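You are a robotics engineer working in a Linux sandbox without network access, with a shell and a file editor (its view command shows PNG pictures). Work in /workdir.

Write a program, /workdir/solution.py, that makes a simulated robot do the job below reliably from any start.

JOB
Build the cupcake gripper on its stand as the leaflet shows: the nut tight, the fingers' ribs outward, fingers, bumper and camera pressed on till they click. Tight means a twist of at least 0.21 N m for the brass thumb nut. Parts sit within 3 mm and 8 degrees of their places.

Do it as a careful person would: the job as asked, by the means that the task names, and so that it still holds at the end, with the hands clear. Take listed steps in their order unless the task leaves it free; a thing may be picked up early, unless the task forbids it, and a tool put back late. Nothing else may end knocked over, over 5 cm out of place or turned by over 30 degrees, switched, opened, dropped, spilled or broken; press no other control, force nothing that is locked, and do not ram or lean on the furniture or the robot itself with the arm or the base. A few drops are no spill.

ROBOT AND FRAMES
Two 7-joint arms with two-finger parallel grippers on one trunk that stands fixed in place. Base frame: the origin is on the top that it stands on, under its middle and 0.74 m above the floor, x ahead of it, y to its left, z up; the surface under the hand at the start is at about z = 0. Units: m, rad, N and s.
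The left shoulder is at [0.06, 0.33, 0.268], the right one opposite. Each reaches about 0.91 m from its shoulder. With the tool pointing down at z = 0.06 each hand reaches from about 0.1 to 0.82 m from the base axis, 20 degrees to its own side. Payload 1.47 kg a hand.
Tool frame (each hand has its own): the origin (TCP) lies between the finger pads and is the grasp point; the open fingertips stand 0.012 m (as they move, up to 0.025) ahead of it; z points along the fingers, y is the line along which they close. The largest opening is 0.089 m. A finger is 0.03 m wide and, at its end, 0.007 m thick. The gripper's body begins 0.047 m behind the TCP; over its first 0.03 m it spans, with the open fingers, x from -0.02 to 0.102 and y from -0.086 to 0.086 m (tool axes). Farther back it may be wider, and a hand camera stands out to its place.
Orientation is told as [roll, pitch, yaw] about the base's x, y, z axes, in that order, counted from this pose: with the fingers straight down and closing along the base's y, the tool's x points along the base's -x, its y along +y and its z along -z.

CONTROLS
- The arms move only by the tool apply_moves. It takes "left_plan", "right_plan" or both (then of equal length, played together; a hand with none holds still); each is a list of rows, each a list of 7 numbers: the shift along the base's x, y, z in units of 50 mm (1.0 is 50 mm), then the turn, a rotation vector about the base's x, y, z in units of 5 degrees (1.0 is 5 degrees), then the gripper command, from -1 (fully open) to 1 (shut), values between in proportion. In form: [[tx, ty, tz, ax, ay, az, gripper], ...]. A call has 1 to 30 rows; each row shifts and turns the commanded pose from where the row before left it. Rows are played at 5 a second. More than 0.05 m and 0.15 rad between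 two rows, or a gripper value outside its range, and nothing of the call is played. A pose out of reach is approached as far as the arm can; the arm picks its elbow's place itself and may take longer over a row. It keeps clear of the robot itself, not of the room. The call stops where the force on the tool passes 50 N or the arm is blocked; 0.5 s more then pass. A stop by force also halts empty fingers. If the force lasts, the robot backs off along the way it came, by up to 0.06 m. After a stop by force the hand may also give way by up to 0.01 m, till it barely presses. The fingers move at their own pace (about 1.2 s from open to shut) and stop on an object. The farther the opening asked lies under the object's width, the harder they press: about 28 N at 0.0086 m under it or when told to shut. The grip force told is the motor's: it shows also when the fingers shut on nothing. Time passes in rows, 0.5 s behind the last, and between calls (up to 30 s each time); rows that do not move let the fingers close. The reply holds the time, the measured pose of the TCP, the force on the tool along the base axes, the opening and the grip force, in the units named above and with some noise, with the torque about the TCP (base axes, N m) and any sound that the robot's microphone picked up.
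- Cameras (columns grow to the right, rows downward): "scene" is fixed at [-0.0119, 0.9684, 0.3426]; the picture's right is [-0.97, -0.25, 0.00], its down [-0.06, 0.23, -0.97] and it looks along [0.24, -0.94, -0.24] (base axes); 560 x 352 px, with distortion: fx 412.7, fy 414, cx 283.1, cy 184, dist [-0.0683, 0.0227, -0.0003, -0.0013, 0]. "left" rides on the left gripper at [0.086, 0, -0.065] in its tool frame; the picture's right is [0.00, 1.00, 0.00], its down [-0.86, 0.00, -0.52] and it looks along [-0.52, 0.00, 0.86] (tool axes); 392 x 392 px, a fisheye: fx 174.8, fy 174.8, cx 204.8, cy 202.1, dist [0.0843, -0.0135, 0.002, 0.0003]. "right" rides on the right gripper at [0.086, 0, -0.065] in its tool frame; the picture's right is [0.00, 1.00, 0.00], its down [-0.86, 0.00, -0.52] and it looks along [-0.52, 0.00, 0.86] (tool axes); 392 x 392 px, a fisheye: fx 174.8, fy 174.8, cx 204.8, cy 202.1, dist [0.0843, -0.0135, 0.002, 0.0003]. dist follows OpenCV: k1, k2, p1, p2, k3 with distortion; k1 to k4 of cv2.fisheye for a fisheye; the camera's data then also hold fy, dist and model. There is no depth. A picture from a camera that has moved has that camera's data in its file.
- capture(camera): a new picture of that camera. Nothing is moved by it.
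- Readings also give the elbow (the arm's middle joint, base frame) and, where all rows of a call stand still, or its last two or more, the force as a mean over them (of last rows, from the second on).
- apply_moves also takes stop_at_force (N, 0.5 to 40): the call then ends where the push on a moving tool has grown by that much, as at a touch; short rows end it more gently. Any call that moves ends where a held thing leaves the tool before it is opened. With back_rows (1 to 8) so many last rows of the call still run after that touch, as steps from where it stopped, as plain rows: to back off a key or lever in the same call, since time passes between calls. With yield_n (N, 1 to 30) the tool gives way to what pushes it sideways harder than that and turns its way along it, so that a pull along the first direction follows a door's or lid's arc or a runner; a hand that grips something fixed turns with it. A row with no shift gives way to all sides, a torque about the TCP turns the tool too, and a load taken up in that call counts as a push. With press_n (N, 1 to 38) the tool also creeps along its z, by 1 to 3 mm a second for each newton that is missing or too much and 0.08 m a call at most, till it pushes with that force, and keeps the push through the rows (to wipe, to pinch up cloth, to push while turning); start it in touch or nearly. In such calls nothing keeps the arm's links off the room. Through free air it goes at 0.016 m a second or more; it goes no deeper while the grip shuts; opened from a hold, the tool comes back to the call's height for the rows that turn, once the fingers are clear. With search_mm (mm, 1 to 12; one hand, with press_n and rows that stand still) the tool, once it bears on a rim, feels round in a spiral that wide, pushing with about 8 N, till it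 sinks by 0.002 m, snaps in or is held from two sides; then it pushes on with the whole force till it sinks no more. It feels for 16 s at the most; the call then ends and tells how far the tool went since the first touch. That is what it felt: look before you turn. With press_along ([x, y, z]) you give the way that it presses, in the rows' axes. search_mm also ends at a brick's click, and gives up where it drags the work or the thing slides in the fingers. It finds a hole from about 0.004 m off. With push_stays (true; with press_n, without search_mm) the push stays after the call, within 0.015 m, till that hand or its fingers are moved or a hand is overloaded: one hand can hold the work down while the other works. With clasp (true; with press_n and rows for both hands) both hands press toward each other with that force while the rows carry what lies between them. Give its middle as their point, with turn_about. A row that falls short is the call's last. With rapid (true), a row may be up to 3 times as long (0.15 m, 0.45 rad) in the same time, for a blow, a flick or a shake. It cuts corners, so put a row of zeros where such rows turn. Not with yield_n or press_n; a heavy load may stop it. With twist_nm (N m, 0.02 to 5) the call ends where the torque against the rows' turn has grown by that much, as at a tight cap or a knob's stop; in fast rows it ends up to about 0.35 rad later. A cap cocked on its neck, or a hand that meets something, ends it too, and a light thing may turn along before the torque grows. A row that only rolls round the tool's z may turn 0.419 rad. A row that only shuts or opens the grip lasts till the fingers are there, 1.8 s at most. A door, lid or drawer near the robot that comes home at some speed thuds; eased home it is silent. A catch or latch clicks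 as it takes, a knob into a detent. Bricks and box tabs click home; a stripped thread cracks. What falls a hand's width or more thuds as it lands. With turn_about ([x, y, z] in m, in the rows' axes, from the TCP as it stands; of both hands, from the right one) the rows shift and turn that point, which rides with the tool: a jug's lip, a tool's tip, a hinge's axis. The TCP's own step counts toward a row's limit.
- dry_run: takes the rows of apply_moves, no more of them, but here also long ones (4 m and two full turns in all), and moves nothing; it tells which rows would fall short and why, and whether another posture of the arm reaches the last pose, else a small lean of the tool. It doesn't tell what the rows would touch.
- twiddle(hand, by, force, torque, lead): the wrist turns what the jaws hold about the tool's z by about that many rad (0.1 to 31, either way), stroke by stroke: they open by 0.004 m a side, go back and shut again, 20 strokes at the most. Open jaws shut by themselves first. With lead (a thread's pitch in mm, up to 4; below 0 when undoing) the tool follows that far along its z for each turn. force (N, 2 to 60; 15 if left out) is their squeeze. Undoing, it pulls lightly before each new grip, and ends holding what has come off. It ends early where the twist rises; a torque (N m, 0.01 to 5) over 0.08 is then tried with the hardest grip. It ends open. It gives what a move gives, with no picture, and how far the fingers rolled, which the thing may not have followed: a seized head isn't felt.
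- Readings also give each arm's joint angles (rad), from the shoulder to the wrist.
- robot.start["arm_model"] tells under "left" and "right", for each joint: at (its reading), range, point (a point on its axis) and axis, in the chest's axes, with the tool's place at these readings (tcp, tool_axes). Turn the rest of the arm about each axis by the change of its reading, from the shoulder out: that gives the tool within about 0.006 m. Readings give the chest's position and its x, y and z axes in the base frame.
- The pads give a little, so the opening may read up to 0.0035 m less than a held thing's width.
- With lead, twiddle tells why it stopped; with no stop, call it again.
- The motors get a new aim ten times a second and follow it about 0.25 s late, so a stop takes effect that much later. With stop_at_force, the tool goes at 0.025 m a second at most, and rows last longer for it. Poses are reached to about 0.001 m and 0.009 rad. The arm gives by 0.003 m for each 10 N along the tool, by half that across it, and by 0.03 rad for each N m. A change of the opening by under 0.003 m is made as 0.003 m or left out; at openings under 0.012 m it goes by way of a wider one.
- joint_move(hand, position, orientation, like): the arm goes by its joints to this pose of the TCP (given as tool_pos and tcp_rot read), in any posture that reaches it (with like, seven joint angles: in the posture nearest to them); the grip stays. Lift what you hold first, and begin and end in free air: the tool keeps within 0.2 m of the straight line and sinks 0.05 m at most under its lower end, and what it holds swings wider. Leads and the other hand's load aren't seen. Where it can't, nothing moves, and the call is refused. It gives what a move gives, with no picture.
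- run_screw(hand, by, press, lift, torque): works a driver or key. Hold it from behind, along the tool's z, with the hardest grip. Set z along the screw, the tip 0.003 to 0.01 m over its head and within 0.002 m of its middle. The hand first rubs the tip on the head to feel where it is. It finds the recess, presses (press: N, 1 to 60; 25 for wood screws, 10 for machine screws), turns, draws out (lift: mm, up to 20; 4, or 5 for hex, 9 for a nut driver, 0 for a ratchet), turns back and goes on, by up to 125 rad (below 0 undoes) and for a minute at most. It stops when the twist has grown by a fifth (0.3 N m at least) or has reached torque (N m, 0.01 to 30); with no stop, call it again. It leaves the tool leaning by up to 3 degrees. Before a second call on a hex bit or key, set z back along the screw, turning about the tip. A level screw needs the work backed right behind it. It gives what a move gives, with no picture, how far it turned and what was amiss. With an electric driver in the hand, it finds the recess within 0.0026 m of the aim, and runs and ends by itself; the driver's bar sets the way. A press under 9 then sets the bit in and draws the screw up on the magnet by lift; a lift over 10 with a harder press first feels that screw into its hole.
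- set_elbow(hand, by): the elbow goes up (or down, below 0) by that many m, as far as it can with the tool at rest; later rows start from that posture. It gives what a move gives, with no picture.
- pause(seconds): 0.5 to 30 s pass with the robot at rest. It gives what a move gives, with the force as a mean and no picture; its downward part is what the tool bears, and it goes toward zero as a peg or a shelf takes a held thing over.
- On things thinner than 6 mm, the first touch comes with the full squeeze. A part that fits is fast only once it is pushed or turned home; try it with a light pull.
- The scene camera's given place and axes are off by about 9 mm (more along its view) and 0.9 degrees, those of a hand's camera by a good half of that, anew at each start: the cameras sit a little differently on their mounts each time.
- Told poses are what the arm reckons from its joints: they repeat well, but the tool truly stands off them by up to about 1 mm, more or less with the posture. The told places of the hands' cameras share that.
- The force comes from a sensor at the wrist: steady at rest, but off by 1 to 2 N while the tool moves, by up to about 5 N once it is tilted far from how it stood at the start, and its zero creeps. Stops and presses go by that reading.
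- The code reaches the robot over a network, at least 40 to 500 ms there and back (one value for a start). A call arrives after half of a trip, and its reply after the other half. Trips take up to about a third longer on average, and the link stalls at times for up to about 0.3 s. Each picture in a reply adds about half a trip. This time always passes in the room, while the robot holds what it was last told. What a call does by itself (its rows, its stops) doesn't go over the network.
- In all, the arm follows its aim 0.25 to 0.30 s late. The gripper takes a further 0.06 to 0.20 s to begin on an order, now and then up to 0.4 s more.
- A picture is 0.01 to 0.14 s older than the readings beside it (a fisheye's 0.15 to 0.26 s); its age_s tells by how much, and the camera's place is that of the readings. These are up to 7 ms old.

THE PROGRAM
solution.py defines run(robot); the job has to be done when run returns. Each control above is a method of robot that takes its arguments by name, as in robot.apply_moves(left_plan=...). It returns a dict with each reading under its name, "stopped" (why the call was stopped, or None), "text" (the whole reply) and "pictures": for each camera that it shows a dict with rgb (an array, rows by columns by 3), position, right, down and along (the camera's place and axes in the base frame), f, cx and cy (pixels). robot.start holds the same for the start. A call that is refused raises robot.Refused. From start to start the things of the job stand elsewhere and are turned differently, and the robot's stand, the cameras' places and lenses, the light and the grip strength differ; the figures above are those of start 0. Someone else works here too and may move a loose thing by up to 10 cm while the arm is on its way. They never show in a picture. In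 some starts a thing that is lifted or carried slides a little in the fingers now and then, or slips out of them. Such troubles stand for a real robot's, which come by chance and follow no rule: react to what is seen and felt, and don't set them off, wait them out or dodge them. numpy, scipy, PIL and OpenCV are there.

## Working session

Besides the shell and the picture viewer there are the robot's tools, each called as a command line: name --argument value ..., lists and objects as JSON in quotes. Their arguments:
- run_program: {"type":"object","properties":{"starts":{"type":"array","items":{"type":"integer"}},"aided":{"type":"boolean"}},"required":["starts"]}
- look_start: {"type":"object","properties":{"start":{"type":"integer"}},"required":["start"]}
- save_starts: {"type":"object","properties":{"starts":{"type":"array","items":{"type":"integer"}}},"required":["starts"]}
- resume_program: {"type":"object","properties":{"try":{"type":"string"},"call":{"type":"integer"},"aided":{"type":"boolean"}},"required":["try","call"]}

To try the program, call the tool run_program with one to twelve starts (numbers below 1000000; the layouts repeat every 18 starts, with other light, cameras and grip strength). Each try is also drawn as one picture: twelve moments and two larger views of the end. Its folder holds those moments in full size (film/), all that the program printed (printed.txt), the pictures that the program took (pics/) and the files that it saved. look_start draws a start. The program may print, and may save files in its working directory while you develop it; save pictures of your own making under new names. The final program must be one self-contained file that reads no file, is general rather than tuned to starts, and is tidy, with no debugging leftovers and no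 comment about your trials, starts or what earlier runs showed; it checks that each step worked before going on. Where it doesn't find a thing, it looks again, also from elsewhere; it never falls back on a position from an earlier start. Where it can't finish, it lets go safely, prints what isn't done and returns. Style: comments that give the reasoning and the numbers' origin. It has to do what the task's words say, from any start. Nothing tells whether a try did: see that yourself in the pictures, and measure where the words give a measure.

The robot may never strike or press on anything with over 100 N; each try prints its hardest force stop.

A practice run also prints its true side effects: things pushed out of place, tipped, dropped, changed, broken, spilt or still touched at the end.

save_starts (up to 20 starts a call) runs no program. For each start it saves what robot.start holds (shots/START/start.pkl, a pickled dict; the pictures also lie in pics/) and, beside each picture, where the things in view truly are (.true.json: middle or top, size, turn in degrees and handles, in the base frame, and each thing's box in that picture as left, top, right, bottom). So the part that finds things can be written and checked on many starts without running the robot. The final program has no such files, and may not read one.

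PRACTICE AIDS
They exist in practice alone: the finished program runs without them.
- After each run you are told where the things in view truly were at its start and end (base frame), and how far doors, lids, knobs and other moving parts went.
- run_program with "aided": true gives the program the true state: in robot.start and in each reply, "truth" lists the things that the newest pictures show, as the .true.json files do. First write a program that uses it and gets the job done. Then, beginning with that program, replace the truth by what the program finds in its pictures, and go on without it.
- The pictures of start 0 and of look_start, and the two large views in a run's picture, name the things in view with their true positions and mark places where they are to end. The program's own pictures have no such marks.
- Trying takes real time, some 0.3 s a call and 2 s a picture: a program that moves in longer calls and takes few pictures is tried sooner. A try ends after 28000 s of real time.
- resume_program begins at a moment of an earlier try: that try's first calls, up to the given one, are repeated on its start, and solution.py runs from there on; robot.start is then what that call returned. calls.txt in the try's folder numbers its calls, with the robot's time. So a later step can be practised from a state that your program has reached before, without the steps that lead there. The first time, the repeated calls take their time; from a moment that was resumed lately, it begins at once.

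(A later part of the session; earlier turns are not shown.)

```bash
cd /workdir && cat src/50_arm.py src/60_plan.py
```

```text
# --------------------------------------------------------------------------
# The arms: kinematics, and room to move
# --------------------------------------------------------------------------

FINGERS_DOWN = np.diag([-1.0, 1.0, -1.0])       # the tool's axes at roll, pitch and yaw 0
LIMIT_MARGIN = 0.15     # rad; nearer to a joint's end the arm swings its elbow about


class Arm:
    """One arm as the chain of joint axes in robot.start. All methods take stacks of postures."""

    def __init__(self, start, hand):
        model = start['arm_model'][hand]
        chest = frame(np.array(start['chest axes']).T, start['chest position'])
        self.at = np.array(model['at'])
        self.low, self.high = np.array(model['range']).T + [[LIMIT_MARGIN], [-LIMIT_MARGIN]]
        self.low[3] = 0.55      # the elbow is straight at 0.40
        self.points = carried(chest, np.array(model['point']))
        self.axes = np.array([chest[:3, :3] @ unit(a) for a in model['axis']])
        self.tool = chest @ frame(np.array(model['tool_axes']).T, model['tcp'])
        self.crosses = np.array([np.cross(np.eye(3), a) for a in self.axes])
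        self.shoulder = self.points[0]

    def chain(self, q):
        """The tool's frames, and a point on each joint's axis and that axis."""
        q = np.atleast_2d(q)
        sines, versines = np.sin(q - self.at)[..., None, None], 1 - np.cos(q - self.at)[..., None, None]
        turns = np.eye(3) + sines * self.crosses + versines * (self.crosses @ self.crosses)
        link = np.tile(np.eye(4), (len(q), 1, 1))
        points, axes = np.empty((2, len(q), 7, 3))
        for j in range(7):
            points[:, j], axes[:, j] = carried(link, self.points[j:j + 1])[:, 0], link[:, :3, :3] @ self.axes[j]
            link[:, :3, :3] = link[:, :3, :3] @ turns[:, j]
            link[:, :3, 3] = points[:, j] - link[:, :3, :3] @ self.points[j]
        return link @ self.tool, points, axes

    def reach(self, target, q, rounds, swivel=None):
        """Least-norm steps toward a pose, as the robot's own controller takes them. With
        `swivel`, the spare freedom draws the third joint there. Gives postures and which are good."""
        q = np.array(q, float)
        for done in range(rounds):
            tool, points, axes = self.chain(q)
            error = np.hstack([target[:3, 3] - tool[:, :3, 3], 0.3 * Rotation.from_matrix(
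                target[:3, :3] @ tool[:, :3, :3].transpose(0, 2, 1)).as_rotvec()])
            jacobian = np.concatenate([np.cross(axes, tool[:, None, :3, 3] - points), 0.3 * axes], 2)
            step = np.zeros_like(q)
            if swivel is not None and done < rounds - 6:
                step[:, 2] = 0.5 * (swivel - q[:, 2])
            square = jacobian.transpose(0, 2, 1) @ jacobian + 1e-4 * np.eye(6)
            step += (jacobian @ np.linalg.solve(square, (error - (step[:, None] @ jacobian)[:, 0])[..., None]))[..., 0]
            q += step / np.maximum(1, abs(step).max(1, keepdims=True) / 0.4)
        if swivel is not None:
            q = wrap(q - (self.low + self.high) / 2) + (self.low + self.high) / 2
        return q, (np.linalg.norm(error, axis=1) < MM) & self.allows(q)

    def allows(self, q):
        return ((q > self.low) & (q < self.high)).all(-1)

    def azimuth(self, point):
        """The first joint's angle that faces a point."""
        return np.arctan2(point[1] - self.shoulder[1], point[0] - self.shoulder[0]) * np.sign(self.axes[0, 2])

    def postures(self, target):
        """Postures for a pose, the most natural first: elbow up, wrist straight, joints off their ends."""
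        wrist = target[:3, 3] - 0.247 * target[:3, 2]       # the wrist's axis lies 76 mm beside this
        if np.linalg.norm(wrist - self.shoulder) > 0.73:
            return np.zeros((0, 7))
        seeds = np.array([[self.azimuth(wrist), 0.1, swivel, 1.9, roll, 1.1, 0]
                          for swivel in (0, -0.7, 0.7, -1.4, 1.4) for roll in (0, -1.5, 1.5, 3)])
        tool = self.chain(seeds)[0]
        seeds[:, 6] = np.arctan2(tool[:, :3, 1] @ target[:3, 0], tool[:, :3, 0] @ target[:3, 0])
        seeds[:, 6] *= np.sign(self.axes[6] @ self.tool[:3, 2])
        q, good = self.reach(target, seeds, 30, swivel=seeds[:, 2])
        q = q[good][np.unique(q[good].round(1), axis=0, return_index=True)[1]]
        return q[np.argsort(self.strain(q))]

    def strain(self, q):
        room = np.minimum(q - self.low, self.high - q)
        return abs(q[..., 2]) + 0.5 * abs(q[..., 4]) + 0.1 * abs(q[..., 6]) + 3 * np.maximum(0, 0.4 - room).sum(-1)

    def follow(self, q, poses):
        """The postures that straight moves through these poses lead to from each of q,
        as [pose, q], and which of q get through."""
        trail, good = [], np.ones(len(q), bool)
        for pose in poses:
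            moved, fine = self.reach(pose, q, 5)
            good &= fine & (abs(moved - q).max(1) < 0.4)
            q = moved
            trail.append(q)
        return np.array(trail), good

    def links(self, q):
        """The tool's frames, and the middles of the balls that stand for the links."""
        tool, points, axes = self.chain(q)
        along = ((points[:, 3] - points[:, 4]) * axes[:, 4]).sum(1, keepdims=True)
        bend = points[:, 4] + along * axes[:, 4]            # where the forearm turns onto its axis
        heel = tool[:, :3, 3] - 0.247 * tool[:, :3, 2]
        stretches = ((points[:, 1], points[:, 2], 6), (points[:, 3], bend, 2), (0.8 * bend + 0.2 * points[:, 4], points[:, 4], 7),
                     (heel, points[:, 6], 3))
        return tool, np.concatenate([np.linspace(a, b, n, axis=1) for a, b, n in stretches], axis=1)


# Upper arm, elbow, forearm, wrist.
LINK_RADII = np.array([65] * 6 + [70, 60] + [50] * 6 + [55] + [50, 50, 45]) * MM
UPPER_ARM, FOREARM_ON = slice(0, 6), slice(6, None)
LINK_BALL = Shape(rod(55, (-50, 50), 'white', sides=8))

PALM_SKIN = PALM.skin(18 * MM)
JAW_SKINS = JAW.pieces[0].skin(6 * MM), JAW.pieces[1].skin(14 * MM)


def hand_points(opening):
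    """Points on the gripper (tool frame) and their radii; the sparse ones have 3 mm to spare."""
    pads, links = (np.vstack([carried(jaw, skin) for jaw in jaw_frames(opening)]) for skin in JAW_SKINS)
    points = np.vstack([pads, links, PALM_SKIN])
    return points, np.where(np.arange(len(points)) < len(pads), 0, 3 * MM)


def gaps(points, radii, things, enough=0.04, table=True):
    """For each set of balls [set, ball], its least distance from the things and the table."""
    radii = np.broadcast_to(radii, points.shape[:2])
    least = np.minimum((points[..., 2] - radii).min(1) if table else np.full(len(points), enough), enough)
    low, high, widest = points.min((0, 1)), points.max((0, 1)), radii.max()
    for thing in things:
        middle, reach = thing.middle, thing.shape.radius + enough
        if np.linalg.norm(middle - middle.clip(low, high)) < reach + widest:
            near = ((points - middle) ** 2).sum(-1) < (reach + radii) ** 2
            np.minimum.at(least, np.nonzero(near)[0], thing.distance(points[near]) - radii[near])
    return least


def ball_gaps(points, radii, others, other_radii):
    """The same against other balls [set, ball]."""
    squares = (points ** 2).sum(-1)[..., None] + (others ** 2).sum(-1)[:, None] - 2 * points @ others.transpose(0, 2, 1)
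    return (np.sqrt(squares.clip(0)) - radii[:, None] - other_radii).min((1, 2))


def straight(a, b, step=0.01, angle=0.08):
    """Poses on the straight way from a to b, without a."""
    twist = rotation_between(a, b)
    shift = b[:3, 3] - a[:3, 3]
    count = max(1, int(np.ceil(max(np.linalg.norm(shift) / step, np.linalg.norm(twist) / angle) - 1e-6)))
    return [frame(turn(t * twist) @ a[:3, :3], a[:3, 3] + t * shift) for t in np.arange(1, count + 1) / count]


def through(poses, step=0.01):
    """Poses along a chain of straight ways, with its start."""
    return np.array([poses[0]] + [p for a, b in zip(poses, poses[1:]) for p in straight(a, b, step)])


class Room:
    """What one arm, with its hand at an opening and perhaps a load, has to keep clear of."""

    def __init__(self, arm, things, opening, load=None, other_arm=None):
        self.arm, self.things, self.other_arm = arm, things, other_arm
        self.points, self.radii = hand_points(opening)
        if load is not None:
            self.points, self.radii = np.vstack([self.points, load]), np.r_[self.radii, np.zeros(len(load))]

    def hand_gaps(self, tools):
        return gaps(carried(tools, self.points), self.radii, self.things)

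    def body_gaps(self, q):
        """The links against the things, and links and hand against the robot itself."""
        tool, balls = self.arm.links(q)
        hand, radii = carried(tool, self.points[::3]), self.radii[::3] + 8 * MM
        least = np.minimum.reduce([
            gaps(balls[:, FOREARM_ON], LINK_RADII[FOREARM_ON], self.things),
            gaps(balls[:, UPPER_ARM], LINK_RADII[UPPER_ARM],
                 [t for t in self.things if np.linalg.norm(t.pose[:2, 3] - self.arm.shoulder[:2]) > 0.02]),
            gaps(hand, radii, ROBOT_BODY, table=False),
            ball_gaps(hand, radii, balls[:, :12], LINK_RADII[:12] - 10 * MM),
            ball_gaps(balls[:, 13:], LINK_RADII[13:], balls[:, :3], LINK_RADII[:3])])
        if self.other_arm is not None:
            others, other_radii = self.other_arm
            least = np.minimum(least, ball_gaps(np.hstack([balls, hand]), np.r_[LINK_RADII, radii],
                                                others[None], other_radii + 20 * MM))
        return least

    def is_free(self, a, b, ends):
        """Whether the straight way in joint space keeps 30 mm clear. Near one of the `ends`
        (place, gap) that has less, it need only get better by 1 mm in 6."""
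        q = np.linspace(a, b, int(abs(b - a).max() / 0.025) + 2)
        for part in (q[len(q) % 5::5], q):      # a coarse pass first: most bad ways fail on it
            if len(part):
                tool = self.arm.chain(part)[0]
                wanted = np.min([gap - 2 * MM + np.linalg.norm(tool[:, :3, 3] - place, axis=1) / 6
                                 for place, gap in ends], axis=0).clip(max=0.03)
                if (self.hand_gaps(tool) < wanted).any() or (self.body_gaps(part) < self.leeway).any():
                    return False
        return True

    def route(self, start, goal):
        """Postures from start to goal between which the joints can move straight, or None."""
        arm, both = self.arm, np.array([start, goal])
        tools = arm.chain(both)[0]
        ends = list(zip(tools[:, :3, 3], self.hand_gaps(tools)))
        self.leeway = min(5 * MM, self.body_gaps(both).min() - 2 * MM)
        nodes = [start, goal]
        for q, tool in zip(both, tools):
            # Stops on the way: straight above either end, and drawn in toward a high posture.
            trail, _ = arm.follow([q], [shifted(tool, h * EZ) for h in np.arange(1, 14) * 0.02])
            nodes += [s for s in trail[2::3, 0] if arm.allows(s)]
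            for first, last in ((q[0], q[6]), (q[0], goal[6]), (0.0, q[6])):
                high = np.array([first, *HIGH_POSTURE, last])
                nodes += [high, (q + high) / 2]
        nodes = np.array(nodes)
        lengths = np.linalg.norm((nodes[:, None] - nodes) * (1, 1, 0.7, 0.7, 0.4, 0.4, 0.25), axis=2) + 0.15
        checked = set()
        for _ in range(150):
            before = dijkstra(lengths, indices=0, return_predecessors=True)[1]
            if before[1] < 0:
                return None
            way = [1]
            while way[0]:
                way.insert(0, before[way[0]])
            for i, j in zip(way, way[1:]):
                if (i, j) not in checked and not self.is_free(nodes[i], nodes[j], ends):
                    lengths[i, j] = lengths[j, i] = np.inf
                    break
                checked.add((i, j))
            else:
                return nodes[way]
        return None


HIGH_POSTURE = [-0.6, 0, 2.05, 0, 1.69]     # joints 2 to 6: fingers down, 0.4 m up, 0.3 m out


# --------------------------------------------------------------------------
# Planning one move of a part: where to take it, with which hand, and where to put it
# --------------------------------------------------------------------------

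class Step:
    """One step of the leaflet. `pinches` are the kind's pinches for it, `tips` the heights on
    the part where the fingertips may end. Above the table: `rim` is where the part's underside
    meets what it goes onto, `depth` where the hand takes it, `seat` where it ends."""

    def __init__(self, kind, pinches, tips, rim, depth, seat, press, clicks=False, lean=0):
        self.kind, self.pinches = KINDS[kind], KINDS[kind].pinches[pinches]
        self.tips, self.rim, self.depth, self.seat = (np.array(v) * MM for v in (tips, rim, depth, seat))
        self.press, self.clicks, self.lean = press, clicks, lean * DEG


# The disc is let go on the stud, since the mounts are in the jaws' way below that. The nut
# slides down to where the thread takes. Clicks take 20 to 25 N; a loose fit only needs feeling for.
# For the camera the hand leans outward, which keeps it 10 mm off the fingers.
STEPS = [Step('hub', slice(2), (2, 4), 122, 66, 66, 8),
         Step('mount', slice(1), (16, 17.5, 19), 81, 68, 68, 10),
         Step('disc', slice(12), (3, 4.5), 122, 96.5, 87, 8),
         Step('nut', slice(12), (4, 6), 122, 103, 96, 8),
         Step('bumper', slice(12), (3, 6), 122, 114, 114, 20, clicks=True),
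         Step('finger', slice(1), (30,), 106, 97, 97, 25, clicks=True),
         Step('camera', slice(12), (16, 20), 50, 40, 40, 25, clicks=True, lean=16)]

LEAST_GAP = 1.4 * MM        # for the pads: parts and stand are known to about 1 mm
HOVER = 0.06                # the way back from a grip; from there the camera sees the part whole
MOST_LEAN = 66 * DEG        # of the tool from straight down


def grip_frame(pinch, approach, side, along=0.0, depth=0.0):
    """The tool in the part's frame, the pads' tips `depth` past the pinch's point."""
    closing = side * pinch.axis
    across = np.cross(closing, approach)
    return frame(np.column_stack([across, closing, approach]),
                 pinch.point + along * across + (depth - tip_ahead(pinch.reads)) * approach)


def fitting_grips(step):
    """The grips from above by which a part is put in its place, as (pinch, frames, worths)."""
    for pinch, side in itertools.product(step.pinches, (1, -1)):
        approach = turn(-side * step.lean * pinch.axis) @ -EZ
        frames = [grip_frame(pinch, approach, side, depth=pinch.point[2] - tips) for tips in step.tips]
        yield pinch, np.array(frames), 1 - 0.1 * np.arange(len(frames))


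def turning_angle(pinch, rest, new_rest):
    """By how much a part turns about the jaws' line from one rest to the other, or None if it can't."""
    up, new_up = rest[2, :3], new_rest[2, :3]
    if abs(up @ pinch.axis) > 0.35 or abs((up - new_up) @ pinch.axis) > 0.35:
        return None
    angle = np.arctan2(np.cross(up, new_up) @ pinch.axis, up @ new_up - (up @ pinch.axis) * (new_up @ pinch.axis))
    return angle if abs(angle) < 2 * MOST_LEAN - 20 * DEG else None


def moves_to_upright(kind):
    """For each rest, how often the part has to be turned over till it is upright."""
    links = [[any(turning_angle(p, a, b) is not None for p in kind.pinches) for b in kind.rests] for a in kind.rests]
    return dijkstra(np.array(links, float), indices=0)


def moving_grips(part, new_rest):
    """Grips by which a part can be set down in a rest, the least leaning first."""
    kind, found = part.kind, []
    rest = frame(part.pose[:3, :3], (0, 0, part.pose[2, 3]))
    offsets = np.array(list(itertools.product(np.arange(-12, 13, 2), np.arange(-3, 20)))) * MM
    for pinch in kind.pinches:
        angle = turning_angle(pinch, rest, kind.rests[new_rest])
        if angle is None:
            continue
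        down = -unit(rest[2, :3] - (rest[2, :3] @ pinch.axis) * pinch.axis)
        for lean in angle / 2 + np.array([0, 10, -10, 20, -20, 35, -35, 45, -45, 55, -55, 65, -65]) * DEG:
            worst = max(abs(lean), abs(lean - angle))
            if worst < MOST_LEAN and (pinch.width < 0.07 or worst < DEG):
                found += [(worst / 1.5 - pinch.worth, len(found) + n, pinch, turn(lean * pinch.axis) @ down, side)
                          for n, side in enumerate((1, -1))]
    for _, _, pinch, approach, side in sorted(found, key=lambda f: f[:2]):
        base = grip_frame(pinch, approach, side)
        across, ahead = (pinch.patch @ base[:3, [0, 2]]).T[:, None] - offsets.T[..., None]
        covered = ((abs(across) < PAD_HALF_WIDTH) & (ahead < 0) & (ahead > -PAD_LENGTH)).mean(1)
        worths = covered - 15 * abs(offsets[:, 0]) - 3 * offsets[:, 1]
        frames = np.tile(base, (len(offsets), 1, 1))
        frames[:, :3, 3] += offsets @ base[:3, [0, 2]].T
        tips = carried(frames, np.array([(x, y, tip_ahead(pinch.reads)) for x in (-0.015, 0.015)
                                         for y in np.array([-1, 1]) * (pinch.width / 2 + 7 * MM)]))
        good = (covered > 0.3) & ((pinch.width < 0.07) | (offsets[:, 0] == 0))
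        for lying in (rest, kind.rests[new_rest]):
            good &= (tips @ lying[2, :3] + lying[2, 3]).min(1) > LEAST_GAP + 0.1 * MM
        best = np.nonzero(good)[0][np.argsort(-worths[good])][:60]
        if len(best):
            yield pinch, frames[best], worths[best]


def has_failed(failed, hand, tool):
    return any(h == hand and np.linalg.norm(pose[:3, 3] - tool[:3, 3]) < 0.015
               and np.linalg.norm(rotation_between(pose, tool)) < 8 * DEG for h, pose in failed)


class Reach:
    """One visit of a hand, to take a part or to leave it: the tool's poses on the way in and
    on the way out, the postures at their far ends, and how wide the jaws stand while empty."""

    def __init__(self, hand, way_in, way_out, opening, first, last, cost):
        self.hand, self.way_in, self.way_out, self.opening = hand, way_in, way_out, opening
        self.first, self.last, self.cost = first, last, cost

    @property
    def tool(self):
        return self.way_in[-1]


class Move:
    """A part's move: its grip, the two visits, where it ends, and whether that is its place."""

    def __init__(self, pinch, grip, take, leave, goal, final):
        self.pinch, self.grip, self.take, self.leave, self.goal, self.final = pinch, grip, take, leave, goal, final


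class Planner:
    """Plans for one part among the things as they now stand."""

    def __init__(self, arms, parked, things, stand, spots, failed):
        self.arms, self.parked, self.things, self.stand = arms, parked, things, stand
        self.spots, self.failed = spots, failed      # free places on the table; (hand, pose) that failed
        self.seat_visits = {}

    def room(self, hand, opening, extra=(), load=None):
        return Room(self.arms[hand], self.things + list(extra), opening, load, self.parked[hand])

    def visit(self, hand, way_in, way_out, opening, gap):
        """The best posture in which an arm gets along both ways, as a Reach, or None."""
        arm, tool = self.arms[hand], way_in[-1]
        if has_failed(self.failed, hand, tool) or has_failed(self.failed, hand, way_in[0]):
            return None
        q = arm.postures(tool)
        if not len(q):
            return None
        inward, good_in = arm.follow(q, through(way_in[::-1], 0.015))
        outward, good_out = arm.follow(q, through(way_out, 0.015))
        room, best = self.room(hand, opening), None
        for index in np.nonzero(good_in & good_out)[0][:8]:
            trail = np.vstack([inward[:, index], outward[:, index]])
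            body = room.body_gaps(trail).min()
            cost = arm.strain(trail).max() + 60 * max(0, 0.015 - body) + 200 * max(0, 5 * MM - gap)
            if body > 0 and (best is None or cost < best.cost):
                best = Reach(hand, way_in, way_out, opening, inward[-1, index], outward[-1, index], cost)
                if body > 0.015:
                    break
        return best

    def takes(self, part, pinch, frames, worths, hands=HANDS):
        """For the best of these grips that has room: (grip, visit) for each hand that reaches it."""
        tools, best = part.pose @ frames, None
        shut = self.room(HANDS[0], pinch.reads).hand_gaps(tools)
        tools, frames, worths, shut = (v[shut > LEAST_GAP] for v in (tools, frames, worths, shut))
        for spare in (20, 12, 7) if len(tools) else ():
            opening = min(OPEN, pinch.width + spare * MM)
            gap = np.minimum(shut, self.room(HANDS[0], opening, [part]).hand_gaps(tools))
            scores = np.where(gap > LEAST_GAP, worths + 60 * gap.clip(max=4 * MM) + spare / 200, -np.inf)
            if scores.max() > (best[0] if best else -np.inf):
                best = scores.max(), scores.argmax(), opening, gap[scores.argmax()]
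        if best is None:
            return []
        _, index, opening, gap = best
        tool, grip = tools[index], frames[index]
        back = -tool[:3, 2]
        outward = unit((part.middle - self.stand.pose[:3, 3]) * (1, 1, 0))
        ways_in = [[shifted(tool, HOVER * back), tool], [shifted(tool, HOVER * EZ), tool],
                   [shifted(tool, HOVER * EZ + 0.04 * outward), shifted(tool, 0.04 * outward), tool]]
        empty = self.room(HANDS[0], opening, [part])
        way_in = next((w for w in ways_in if empty.hand_gaps(through(w, 5 * MM)).min() > LEAST_GAP), None)
        # A part may touch its neighbour as it lies, or lie partly under the bracket.
        loaded = self.room(HANDS[0], pinch.reads, load=carried(inverse(grip), part.kind.skin))
        least = min(loaded.hand_gaps(tool[None])[0], 0) - 0.7 * MM
        aside = 3 * MM * EZ + 0.03 * outward
        ways_out = [[tool, shifted(tool, HOVER * EZ)], [tool, shifted(tool, aside), shifted(tool, aside + HOVER * EZ)],
                    [tool, shifted(tool, HOVER * unit(back + EZ))]]
        way_out = next((w for w in ways_out if loaded.hand_gaps(through(w, 4 * MM)).min() > least), None)
        if way_in is None or way_out is None:
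            return []
        # The table is known better than anything else, so nearness to it costs nothing.
        gap = min(gaps(carried(tool[None], empty.points), empty.radii, self.things, table=False)[0], 5 * MM)
        visits = [self.visit(hand, way_in, way_out, opening, gap) for hand in hands]
        return sorted(((grip, v) for v in visits if v), key=lambda pair: pair[1].cost)

    def leaves(self, hand, kind, pinch, grip, goal, rise):
        """The visit that brings a part down to a goal from `rise` above and backs off, or None."""
        tool = goal @ grip
        way_in = [shifted(tool, rise * EZ), tool]
        way_out = [tool, shifted(tool, -max(rise, HOVER) * tool[:3, 2])]
        gap = self.room(hand, pinch.reads).hand_gaps(through(way_in)).min()
        for spare in (16, 10, 6) if gap > LEAST_GAP else ():
            opening = min(OPEN, pinch.width + spare * MM)
            free = self.room(hand, opening, [Thing(kind.shape, goal)]).hand_gaps(through(way_out)).min()
            if free > LEAST_GAP:
                return self.visit(hand, way_in, way_out, opening, min(gap, free))
        return None

    def connects(self, part, move):
        load = carried(inverse(move.grip), part.kind.skin)
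        return self.room(move.take.hand, move.pinch.reads, load=load).route(move.take.last, move.leave.first) is not None

    def fitting(self, part, step, seats, first_only=False):
        """The best move of an upright part straight to one of the seats, or None."""
        moves, rise = [], step.rim - step.depth + 0.04
        for pinch, frames, worths in fitting_grips(step):
            for grip, take in self.takes(part, pinch, frames, worths):
                for seat in seats:
                    goal = shifted(seat, (step.depth - step.seat) * EZ)
                    key = (take.hand, *np.round(goal @ grip, 3).ravel())
                    if key not in self.seat_visits:
                        self.seat_visits[key] = self.leaves(take.hand, part.kind, pinch, grip, goal, rise)
                    if self.seat_visits[key]:
                        moves.append(Move(pinch, grip, take, self.seat_visits[key], goal, True))
            if moves and first_only:
                return moves[0]
        moves.sort(key=lambda m: m.take.cost + 2 * m.leave.cost + 0.2 * np.linalg.norm(m.take.last - m.leave.first))
        return next((m for m in moves[:8] if self.connects(part, m)), None)

    def better_rests(self, part):
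        counts = moves_to_upright(part.kind)
        return [r for r in np.argsort(counts) if counts[r] < counts[part.kind.rest_of(part.pose)]]

    def gets_on(self, part, step, seats):
        """Whether a part that lay so could then be fitted, or at least turned toward upright."""
        if part.kind.rest_of(part.pose) == 0:
            return self.fitting(part, step, seats, first_only=True) is not None
        return any(self.takes(part, *grips) for rest in self.better_rests(part)
                   for grips in itertools.islice(moving_grips(part, rest), 8))

    def places(self, hand, kind, pinch, grip, rest, posture):
        """Ways to set a held part down in a rest, as (visit, goal): four for each free spot."""
        loaded = self.room(hand, pinch.reads, load=carried(inverse(grip), kind.skin))
        for spot in self.spots:
            goals = [kind.lying(rest, spot, yaw) for yaw in np.arange(0, 360, 30) * DEG]
            clear = gaps(carried(np.array(goals) @ grip, loaded.points), loaded.radii, self.things, table=False)
            ways = [(self.leaves(hand, kind, pinch, grip, goal, 0.05), goal) for goal, gap in zip(goals, clear) if gap > 0.012]
            yield from sorted((way for way in ways if way[0]),
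                              key=lambda way: way[0].cost + 0.3 * np.linalg.norm(posture - way[0].first))[:4]

    def setting_down(self, part, rest, step, seats):
        """A move to a free place on the table, in a given rest, from where the job gets on."""
        takes = ((pinch, grip, take) for pinch, frames, worths in moving_grips(part, rest)
                 for grip, take in self.takes(part, pinch, frames, worths))
        for pinch, grip, take in itertools.islice(takes, 4):
            for leave, goal in self.places(take.hand, part.kind, pinch, grip, rest, take.last):
                move = Move(pinch, grip, take, leave, goal, False)
                if self.gets_on(Part(part.kind, goal, 0), step, seats) and self.connects(part, move):
                    return move
        return None

    def next_move(self, part, step, seats, straight_in=True):
        """Fit the part if that can be done now; else turn it toward upright; else move it into the open."""
        rest = part.kind.rest_of(part.pose)
        move = self.fitting(part, step, seats) if rest == 0 and straight_in else None
        for new_rest in self.better_rests(part) + [rest]:
            move = move or self.setting_down(part, new_rest, step, seats)
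        return move
```

```bash
cd /workdir && cat src/70_body.py; sed -n 1,250p src/80_job.py
```

```text
# --------------------------------------------------------------------------
# The robot's calls, in frames
# --------------------------------------------------------------------------

class Body:
    """Each arm's told poses are off by about 1 mm; `bias` brings both into one frame at the stand."""

    def __init__(self, robot):
        self.robot, self.reading = robot, robot.start
        self.arms = {hand: Arm(robot.start, hand) for hand in HANDS}
        self.asked = dict.fromkeys(HANDS, OPEN)     # the openings last asked for
        self.correction = dict.fromkeys(HANDS, np.eye(4))
        self.bias = dict.fromkeys(HANDS, np.zeros(3))
        self.clicked = False

    def call(self, name, **arguments):
        self.reading = getattr(self.robot, name)(**arguments)
        self.clicked |= any(line.startswith('heard') and ('snap' in line or 'click' in line)
                            for line in self.reading['text'].splitlines())
        return self.reading['stopped']

    def tool(self, hand):
        rot = Rotation.from_euler('xyz', self.reading[hand + '_tcp_rot']).as_matrix() @ FINGERS_DOWN
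        return frame(rot, self.reading[hand + '_tool_pos'] - self.bias[hand])

    def joints(self, hand):
        return np.array(self.reading[hand + '_joint angles'])

    def width(self, hand):
        return self.reading[hand + '_width']

    def squeeze(self, hand):
        return self.reading[hand + '_grasp_force']

    def off(self, hand, pose):
        """How far the tool is from a pose, a turn counting by what it moves 0.06 m away."""
        tool = self.tool(hand)
        return max(np.linalg.norm(tool[:3, 3] - pose[:3, 3]), 0.06 * np.linalg.norm(rotation_between(tool, pose)))

    def play(self, hand, twists, **options):
        """Plays rows of (shift, turn) in m and rad; gives why it stopped early, or None."""
        grip = float(np.clip(1 - 2 * self.asked[hand] / OPEN, -1, 1))
        rows = [[*map(float, twist / np.repeat([0.05, 5 * DEG], 3)), grip] for twist in twists]
        for first in range(0, len(rows), 30):
            stopped = self.call('apply_moves', **{hand + '_plan': rows[first:first + 30]}, **options)
            if stopped:
                return stopped
        return None

    def move(self, hand, pose, step=0.015, **options):
        """A straight move. A last row at rest lets the arm, which lags by 0.3 s, catch up."""
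        way = through([self.tool(hand), pose], step)
        twists = [np.r_[b[:3, 3] - a[:3, 3], rotation_between(a, b)] for a, b in zip(way, way[1:])]
        return self.play(hand, twists + [np.zeros(6)], **options)

    def settle(self, hand, pose, **options):
        """A move ends up to 1.5 mm off; one or two more bring that to about 0.5 mm."""
        for _ in range(3):
            stopped = self.move(hand, pose, **options)
            if stopped or self.off(hand, pose) < 0.6 * MM:
                break
        return stopped

    def set_jaws(self, hand, opening):
        if opening != self.asked[hand]:
            self.asked[hand] = opening
            self.play(hand, np.zeros((3, 6)))

    def swing(self, hand, posture):
        """Moves the joints to a posture, in legs so short that the robot takes each straight."""
        start = self.joints(hand)
        for q in np.linspace(start, posture, int(abs(posture - start)[:6].max() / 0.9) + 2)[1:]:
            tool = self.arms[hand].chain(q)[0][0]
            stopped = self.call('joint_move', hand=hand, position=(tool[:3, 3] + self.bias[hand]).tolist(), like=q.tolist(),
                                orientation=Rotation.from_matrix(tool[:3, :3] @ FINGERS_DOWN).as_euler('xyz').tolist())
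            if stopped:
                return stopped
        return None

    def balls(self, hand, posture):
        """An arm with its open hand as balls: (middles, radii)."""
        tool, balls = self.arms[hand].links(posture)
        points = carried(tool[0], hand_points(OPEN)[0][::6])
        return np.vstack([balls[0], points]), np.r_[LINK_RADII, np.full(len(points), 15 * MM)]

    def view(self, hand, picture=None):
        """A new picture of a hand's camera (or one of this moment), with the robot's own parts marked."""
        view = View(picture or self.robot.capture(camera=hand)['pictures'][hand])
        view.hand = hand
        for side in HANDS:
            view.own += gripper_things(self.tool(side), self.width(side), BARE_PALM if side == hand else PALM)
            view.own += [Thing(LINK_BALL, frame(pos=p)) for p in self.arms[side].links(self.joints(side))[1][0, :16]]
        return self.corrected(view)

    def corrected(self, view):
        view.pose = shifted(view.told @ self.correction[view.hand], -self.bias[view.hand])
        return view


# --------------------------------------------------------------------------
# The job
# --------------------------------------------------------------------------

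TOUCH = 5           # N; the wrist's reading wanders by 1 to 2 N while the tool moves
TIGHT = 0.30        # N m; 0.21 is asked, and the wrist's reading has some hundredths of noise
PITCH = 2           # mm, of the stud's thread


class Job:
    def __init__(self, robot):
        self.robot, self.body, self.scene = robot, Body(robot), Scene()
        self.held = None        # (hand, part, pinch, grip)
        self.failed = []        # (hand, tool pose) that turned out not to work
        self.viewed = []        # (hand, tool pose) of the looks of one search
        # An idle arm waits high up, turned 70 degrees to its own side.
        self.rest = {hand: np.array([arm.azimuth(arm.shoulder + turn(side * 70 * DEG * EZ) @ EX), *HIGH_POSTURE, 0.0])
                     for (hand, arm), side in zip(self.body.arms.items(), (1, -1))}
        self.parked = {hand: self.body.balls(other, self.rest[other]) for hand, other in zip(HANDS, HANDS[::-1])}
        self.active = None

    # ---- getting about

    def room(self, hand):
        body, other = self.body, HANDS[1 - HANDS.index(hand)]
        load = None
        if self.held and self.held[0] == hand:
            load = carried(inverse(self.held[3]), self.held[1].kind.skin)
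        return Room(body.arms[hand], self.scene.things(), body.width(hand), load, body.balls(other, body.joints(other)))

    def travel(self, hand, posture):
        if abs(self.body.joints(hand) - posture).max() < 0.01:
            return
        way = self.room(hand).route(self.body.joints(hand), posture)
        if way is None:
            raise Retry(f'the {hand} arm has no free way')
        for stop in way[1:]:
            try:
                stopped = self.body.swing(hand, stop)
            except self.robot.Refused as refusal:
                stopped = refusal
            if stopped:
                raise Retry(f'the {hand} arm stopped on its way: {stopped}')

    def park(self, hand):
        if abs(self.body.joints(hand) - self.rest[hand])[:6].max() > 0.1:
            self.travel(hand, np.r_[self.rest[hand][:6], np.clip(self.body.joints(hand)[6], -2.5, 2.5)])

    def bring(self, hand, posture):
        """One arm works at a time; the other makes way first."""
        self.park(HANDS[1 - HANDS.index(hand)])
        self.active = hand
        try:
            self.travel(hand, posture)
        except Retry:
            self.failed.append((hand, self.body.arms[hand].chain(posture)[0][0]))
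            raise

    # ---- looking

    def view(self, hand):
        view = self.body.view(hand)
        if self.held:
            view.own.append(Thing(self.held[1].shape, self.body.tool(self.held[0]) @ inverse(self.held[3])))
        return view

    def look(self, hand):
        view = self.view(hand)
        self.scene.update(view)
        return view

    def lookout(self, hand, target, distance, yaw, lean=0.0):
        """A posture in which a hand's camera has a free sight of a target, and its cost; or None."""
        arm = self.body.arms[hand]
        outward = unit((target - arm.shoulder) * (1, 1, 0))
        rot = turn(lean * np.cross(outward, EZ)) @ turn(yaw * EZ) @ FINGERS_DOWN
        # The fingers begin 38 degrees to one side of the tool's axis, the lens ends 30 to the other.
        eye = target + distance * rot @ unit((0.15, 0, -1))
        tool = frame(rot, eye - rot @ CAMERA_AT)
        room = Room(arm, self.scene.things(), OPEN, None, self.parked[hand])
        line = np.linspace(target + 0.06 * unit(eye - target), eye, 25)
        tall = [t for t in room.things if t is not self.scene.stand and t.shape.radius > 0.12]
        if has_failed(self.failed + self.viewed, hand, tool) or room.hand_gaps(tool[None])[0] < 0.03 \
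                or gaps(line[None], 0, tall, table=False)[0] < 0.015:
            return None
        q = arm.postures(tool)[:6]
        q = q[room.body_gaps(q) > 0.02] if len(q) else q
        if not len(q):
            return None
        way = np.linalg.norm((q[0] - self.body.joints(hand)) * (1, 1, 1, 1, 0.5, 0.5, 0.2))
        return q[0], arm.strain(q[0]) + 0.5 * way + (hand != self.active)

    def look_at(self, target, distance):
        """Looks at a place from the handiest side that it hasn't lately been looked at from."""
        for lean in np.array([0, 25, -25, 45]) * DEG:
            options = [(*found, hand) for hand in HANDS for yaw in np.arange(0, 360, 45) * DEG
                       for found in [self.lookout(hand, target, distance, yaw, lean)] if found]
            for posture, _, hand in sorted(options, key=lambda option: option[1])[:3]:
                try:
                    self.bring(hand, posture)
                except Retry:
                    continue
                self.body.set_jaws(hand, max(self.body.asked[hand], 0.06))
                self.viewed.append((hand, self.body.tool(hand)))
                return self.look(hand)
        return None

    def find_stand(self):
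        """Finds the stand and the leaflet, and calibrates both hand cameras on the stand's plate."""
        body, scene = self.body, self.scene
        views = [body.view(hand, self.robot.start['pictures'][hand]) for hand in HANDS]
        for centre in self.plate_places(views):
            scene.stand = Thing(Shape(rod(110, (0, 125), 'metal')), flat(*centre[:2], 0))
            scene.leaflet = find_leaflet(views, scene.stand)
            results = []
            for hand in HANDS:
                results.append(self.calibrate_hand(hand, centre, views))
                if results[-1] is None:
                    break
            else:
                break
        else:
            raise GiveUp('the stand was not found')
        places = [plate[:3, 3] for _, plate, _ in results]
        for hand, (correction, _, _), place in zip(HANDS, results, places):
            body.correction[hand], body.bias[hand] = correction, place - np.mean(places, axis=0)
        views = [body.corrected(view) for view in views]
        scene.stand = Thing(STAND, shifted(bracket_side(*results[0][1:]), -body.bias[HANDS[0]]))
        scene.leaflet = find_leaflet(views, scene.stand) or scene.leaflet
        scene.board = find_board(views, scene.things())
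        for view in sorted(views, key=lambda v: v.eye[2]):
            scene.update(view)

    def plate_places(self, views):
        """Likely places of the plate, the best first; when they run out, the table is viewed anew from high up."""
        tried = []
        for target in (None, (0.35, 0), (0.35, 0.3), (0.35, -0.3), (0.6, 0)):
            if target is not None:
                self.scene.stand = None
                options = [(found[0], hand) for hand in HANDS for yaw in np.arange(0, 360, 90) * DEG
                           for found in [self.lookout(hand, np.array([*target, 0]), 0.48, yaw)] if found]
                for posture, hand in options[:1]:
                    self.bring(hand, posture)
                    views.append(self.view(hand))
            for _, place in sorted((g for view in views for g in plate_guesses(view)), key=lambda g: -g[0]):
                if all(np.linalg.norm(place - other) > 0.06 for other in tried):
                    tried.append(place)
                    yield place

    def calibrate_hand(self, hand, centre, views):
        """Views the plate from all round till the camera's error is known."""
        own = []
        for offset, distance in ((0, 0.24), (30, 0.27), (15, 0.31)):
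            # The plate lies to the picture's left and right in turn: in views that only
            # circle it, a roll of the camera looks just like a turn of the plate.
            aims = [(centre + (-1) ** n * 0.055 * turn(yaw * EZ) @ EY, yaw)
                    for n, yaw in enumerate(np.arange(offset, 360, 60) * DEG)]
            found = [self.lookout(hand, aim, distance, yaw) or self.lookout(hand, aim, distance, yaw, 20 * DEG)
                     for aim, yaw in aims]
            postures = sorted((f[0] for f in found if f), key=lambda q: q[6])
            for posture in postures[::1 if self.body.joints(hand)[6] < 0 else -1]:
                try:
                    self.bring(hand, posture)
                except Retry:
                    continue
                own.append(self.view(hand))
                views.append(own[-1])
                self.scene.leaflet = self.scene.leaflet or find_leaflet(views, self.scene.stand)
            result = calibrate(own, centre)
            if result or not any(hole_grid(hole_spots(view, centre)) for view in own):
                return result
        return None

    def search(self, enough):
        """Looks over the parts of the table that haven't been seen, near the stand first, till
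        `enough` holds; then once more over all of it from lower down."""
        scene = self.scene
        from_shoulder = np.min([np.linalg.norm((CELLS - arm.shoulder)[..., :2], axis=-1) for arm in self.body.arms.values()], axis=0)
        worth = np.exp(-np.linalg.norm(CELLS - scene.stand.pose[:3, 3], axis=-1) / 0.3) * (from_shoulder < 0.9)
        for distance in (0.4, 0.28):
            for _ in range(25):
                if enough():
                    return True
                # Parts lie on the table, so only cells within 0.2 m of some that are known to be of it count.
                wanted = ~scene.seen & (scene.clearance() > 0.015) & ndimage.binary_dilation(scene.bare, iterations=10)
                if not (wanted * worth).any():
                    break
                target = CELLS[np.unravel_index((wanted * blurred(wanted * worth, 4)).argmax(), wanted.shape)]
                self.look_at(target, distance)
                scene.seen |= np.linalg.norm(CELLS - target, axis=-1) < 0.07
            scene.seen[:] = False
        return enough()

    # ---- taking and leaving

    def seats(self, step):
        """The frames in which the step's part may end."""
        name, stand = step.kind.name, self.scene.stand.pose
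        hub = next((p.pose for p in self.scene.of_kind(KINDS['hub'], fitted=True)), stand @ flat(0, 0, 45 * DEG))
        quarters = [flat(*hub[:2, 3], yaw_of(hub) + k * 90 * DEG, step.seat) for k in range(4)]
        if name == 'hub':
            return quarters
        if name in ('mount', 'finger'):     # their x axes point outward: tongues in, ribs out
            taken = [p.pose[:3, 3] for p in self.scene.of_kind(step.kind, fitted=True)]
            slots = [q @ flat(SLOT_RADIUS, 0, 0) for q in quarters]
            return [s for s in slots if all(np.linalg.norm(s[:3, 3] - t) > 0.02 for t in taken)]
        return [stand @ flat(PEG_RADIUS * (name == 'camera'), 0, k * 30 * DEG, step.seat) for k in range(12)]

    def planner(self, part):
        return Planner(self.body.arms, self.parked, self.scene.things(part), self.scene.stand,
                       self.scene.free_spots(part), self.failed)

    def choose(self, step):
        """The next part of a step, seen from close by, and its next move."""
        scene, passed_over = self.scene, []
        self.viewed.clear()

        def candidates():
            return [p for p in scene.of_kind(step.kind, fitted=False) if p not in passed_over]
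        while candidates() or (not passed_over and self.search(candidates)):
            part = min(candidates(), key=lambda p: np.linalg.norm(p.middle - scene.stand.pose[:3, 3]) - p.handled)
            for distance in (0.2, 0.24):
                if part in scene.parts and part.seen_from > CLOSE:
                    self.look_at(part.middle, distance)
            move = part in scene.parts and self.planner(part).next_move(part, step, self.seats(step))
            if move:
                return part, move
            if part in scene.parts:
                passed_over.append(part)
        if passed_over and self.failed:
            self.failed.clear()
            raise Retry(f'no untried grip is left for the {step.kind.name}')
        raise GiveUp(f'no {step.kind.name} was found' + (' that a hand can take' if passed_over else ''))

    def take(self, part, move):
        body, visit, hand = self.body, move.take, move.take.hand
        planned = part.pose
        self.bring(hand, visit.first)
        body.set_jaws(hand, visit.opening)
        part.seen_from = max(part.seen_from, CLOSE)     # the look just before the grip always counts
        self.look(hand)
        self.check_unmoved(part, planned, 4 * MM)
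        way_in, way_out = ([part.pose @ inverse(planned) @ pose for pose in way] for way in (visit.way_in, visit.way_out))
        if self.room(hand).hand_gaps(through(way_in, 5 * MM)).min() < 0.3 * MM:
            raise Retry(f'there is less room at the {part.kind.name} than it seemed')
        try:
            self.approach(hand, way_in)
            # The jaws centre the part between them; along the pads it stays where it is.
```

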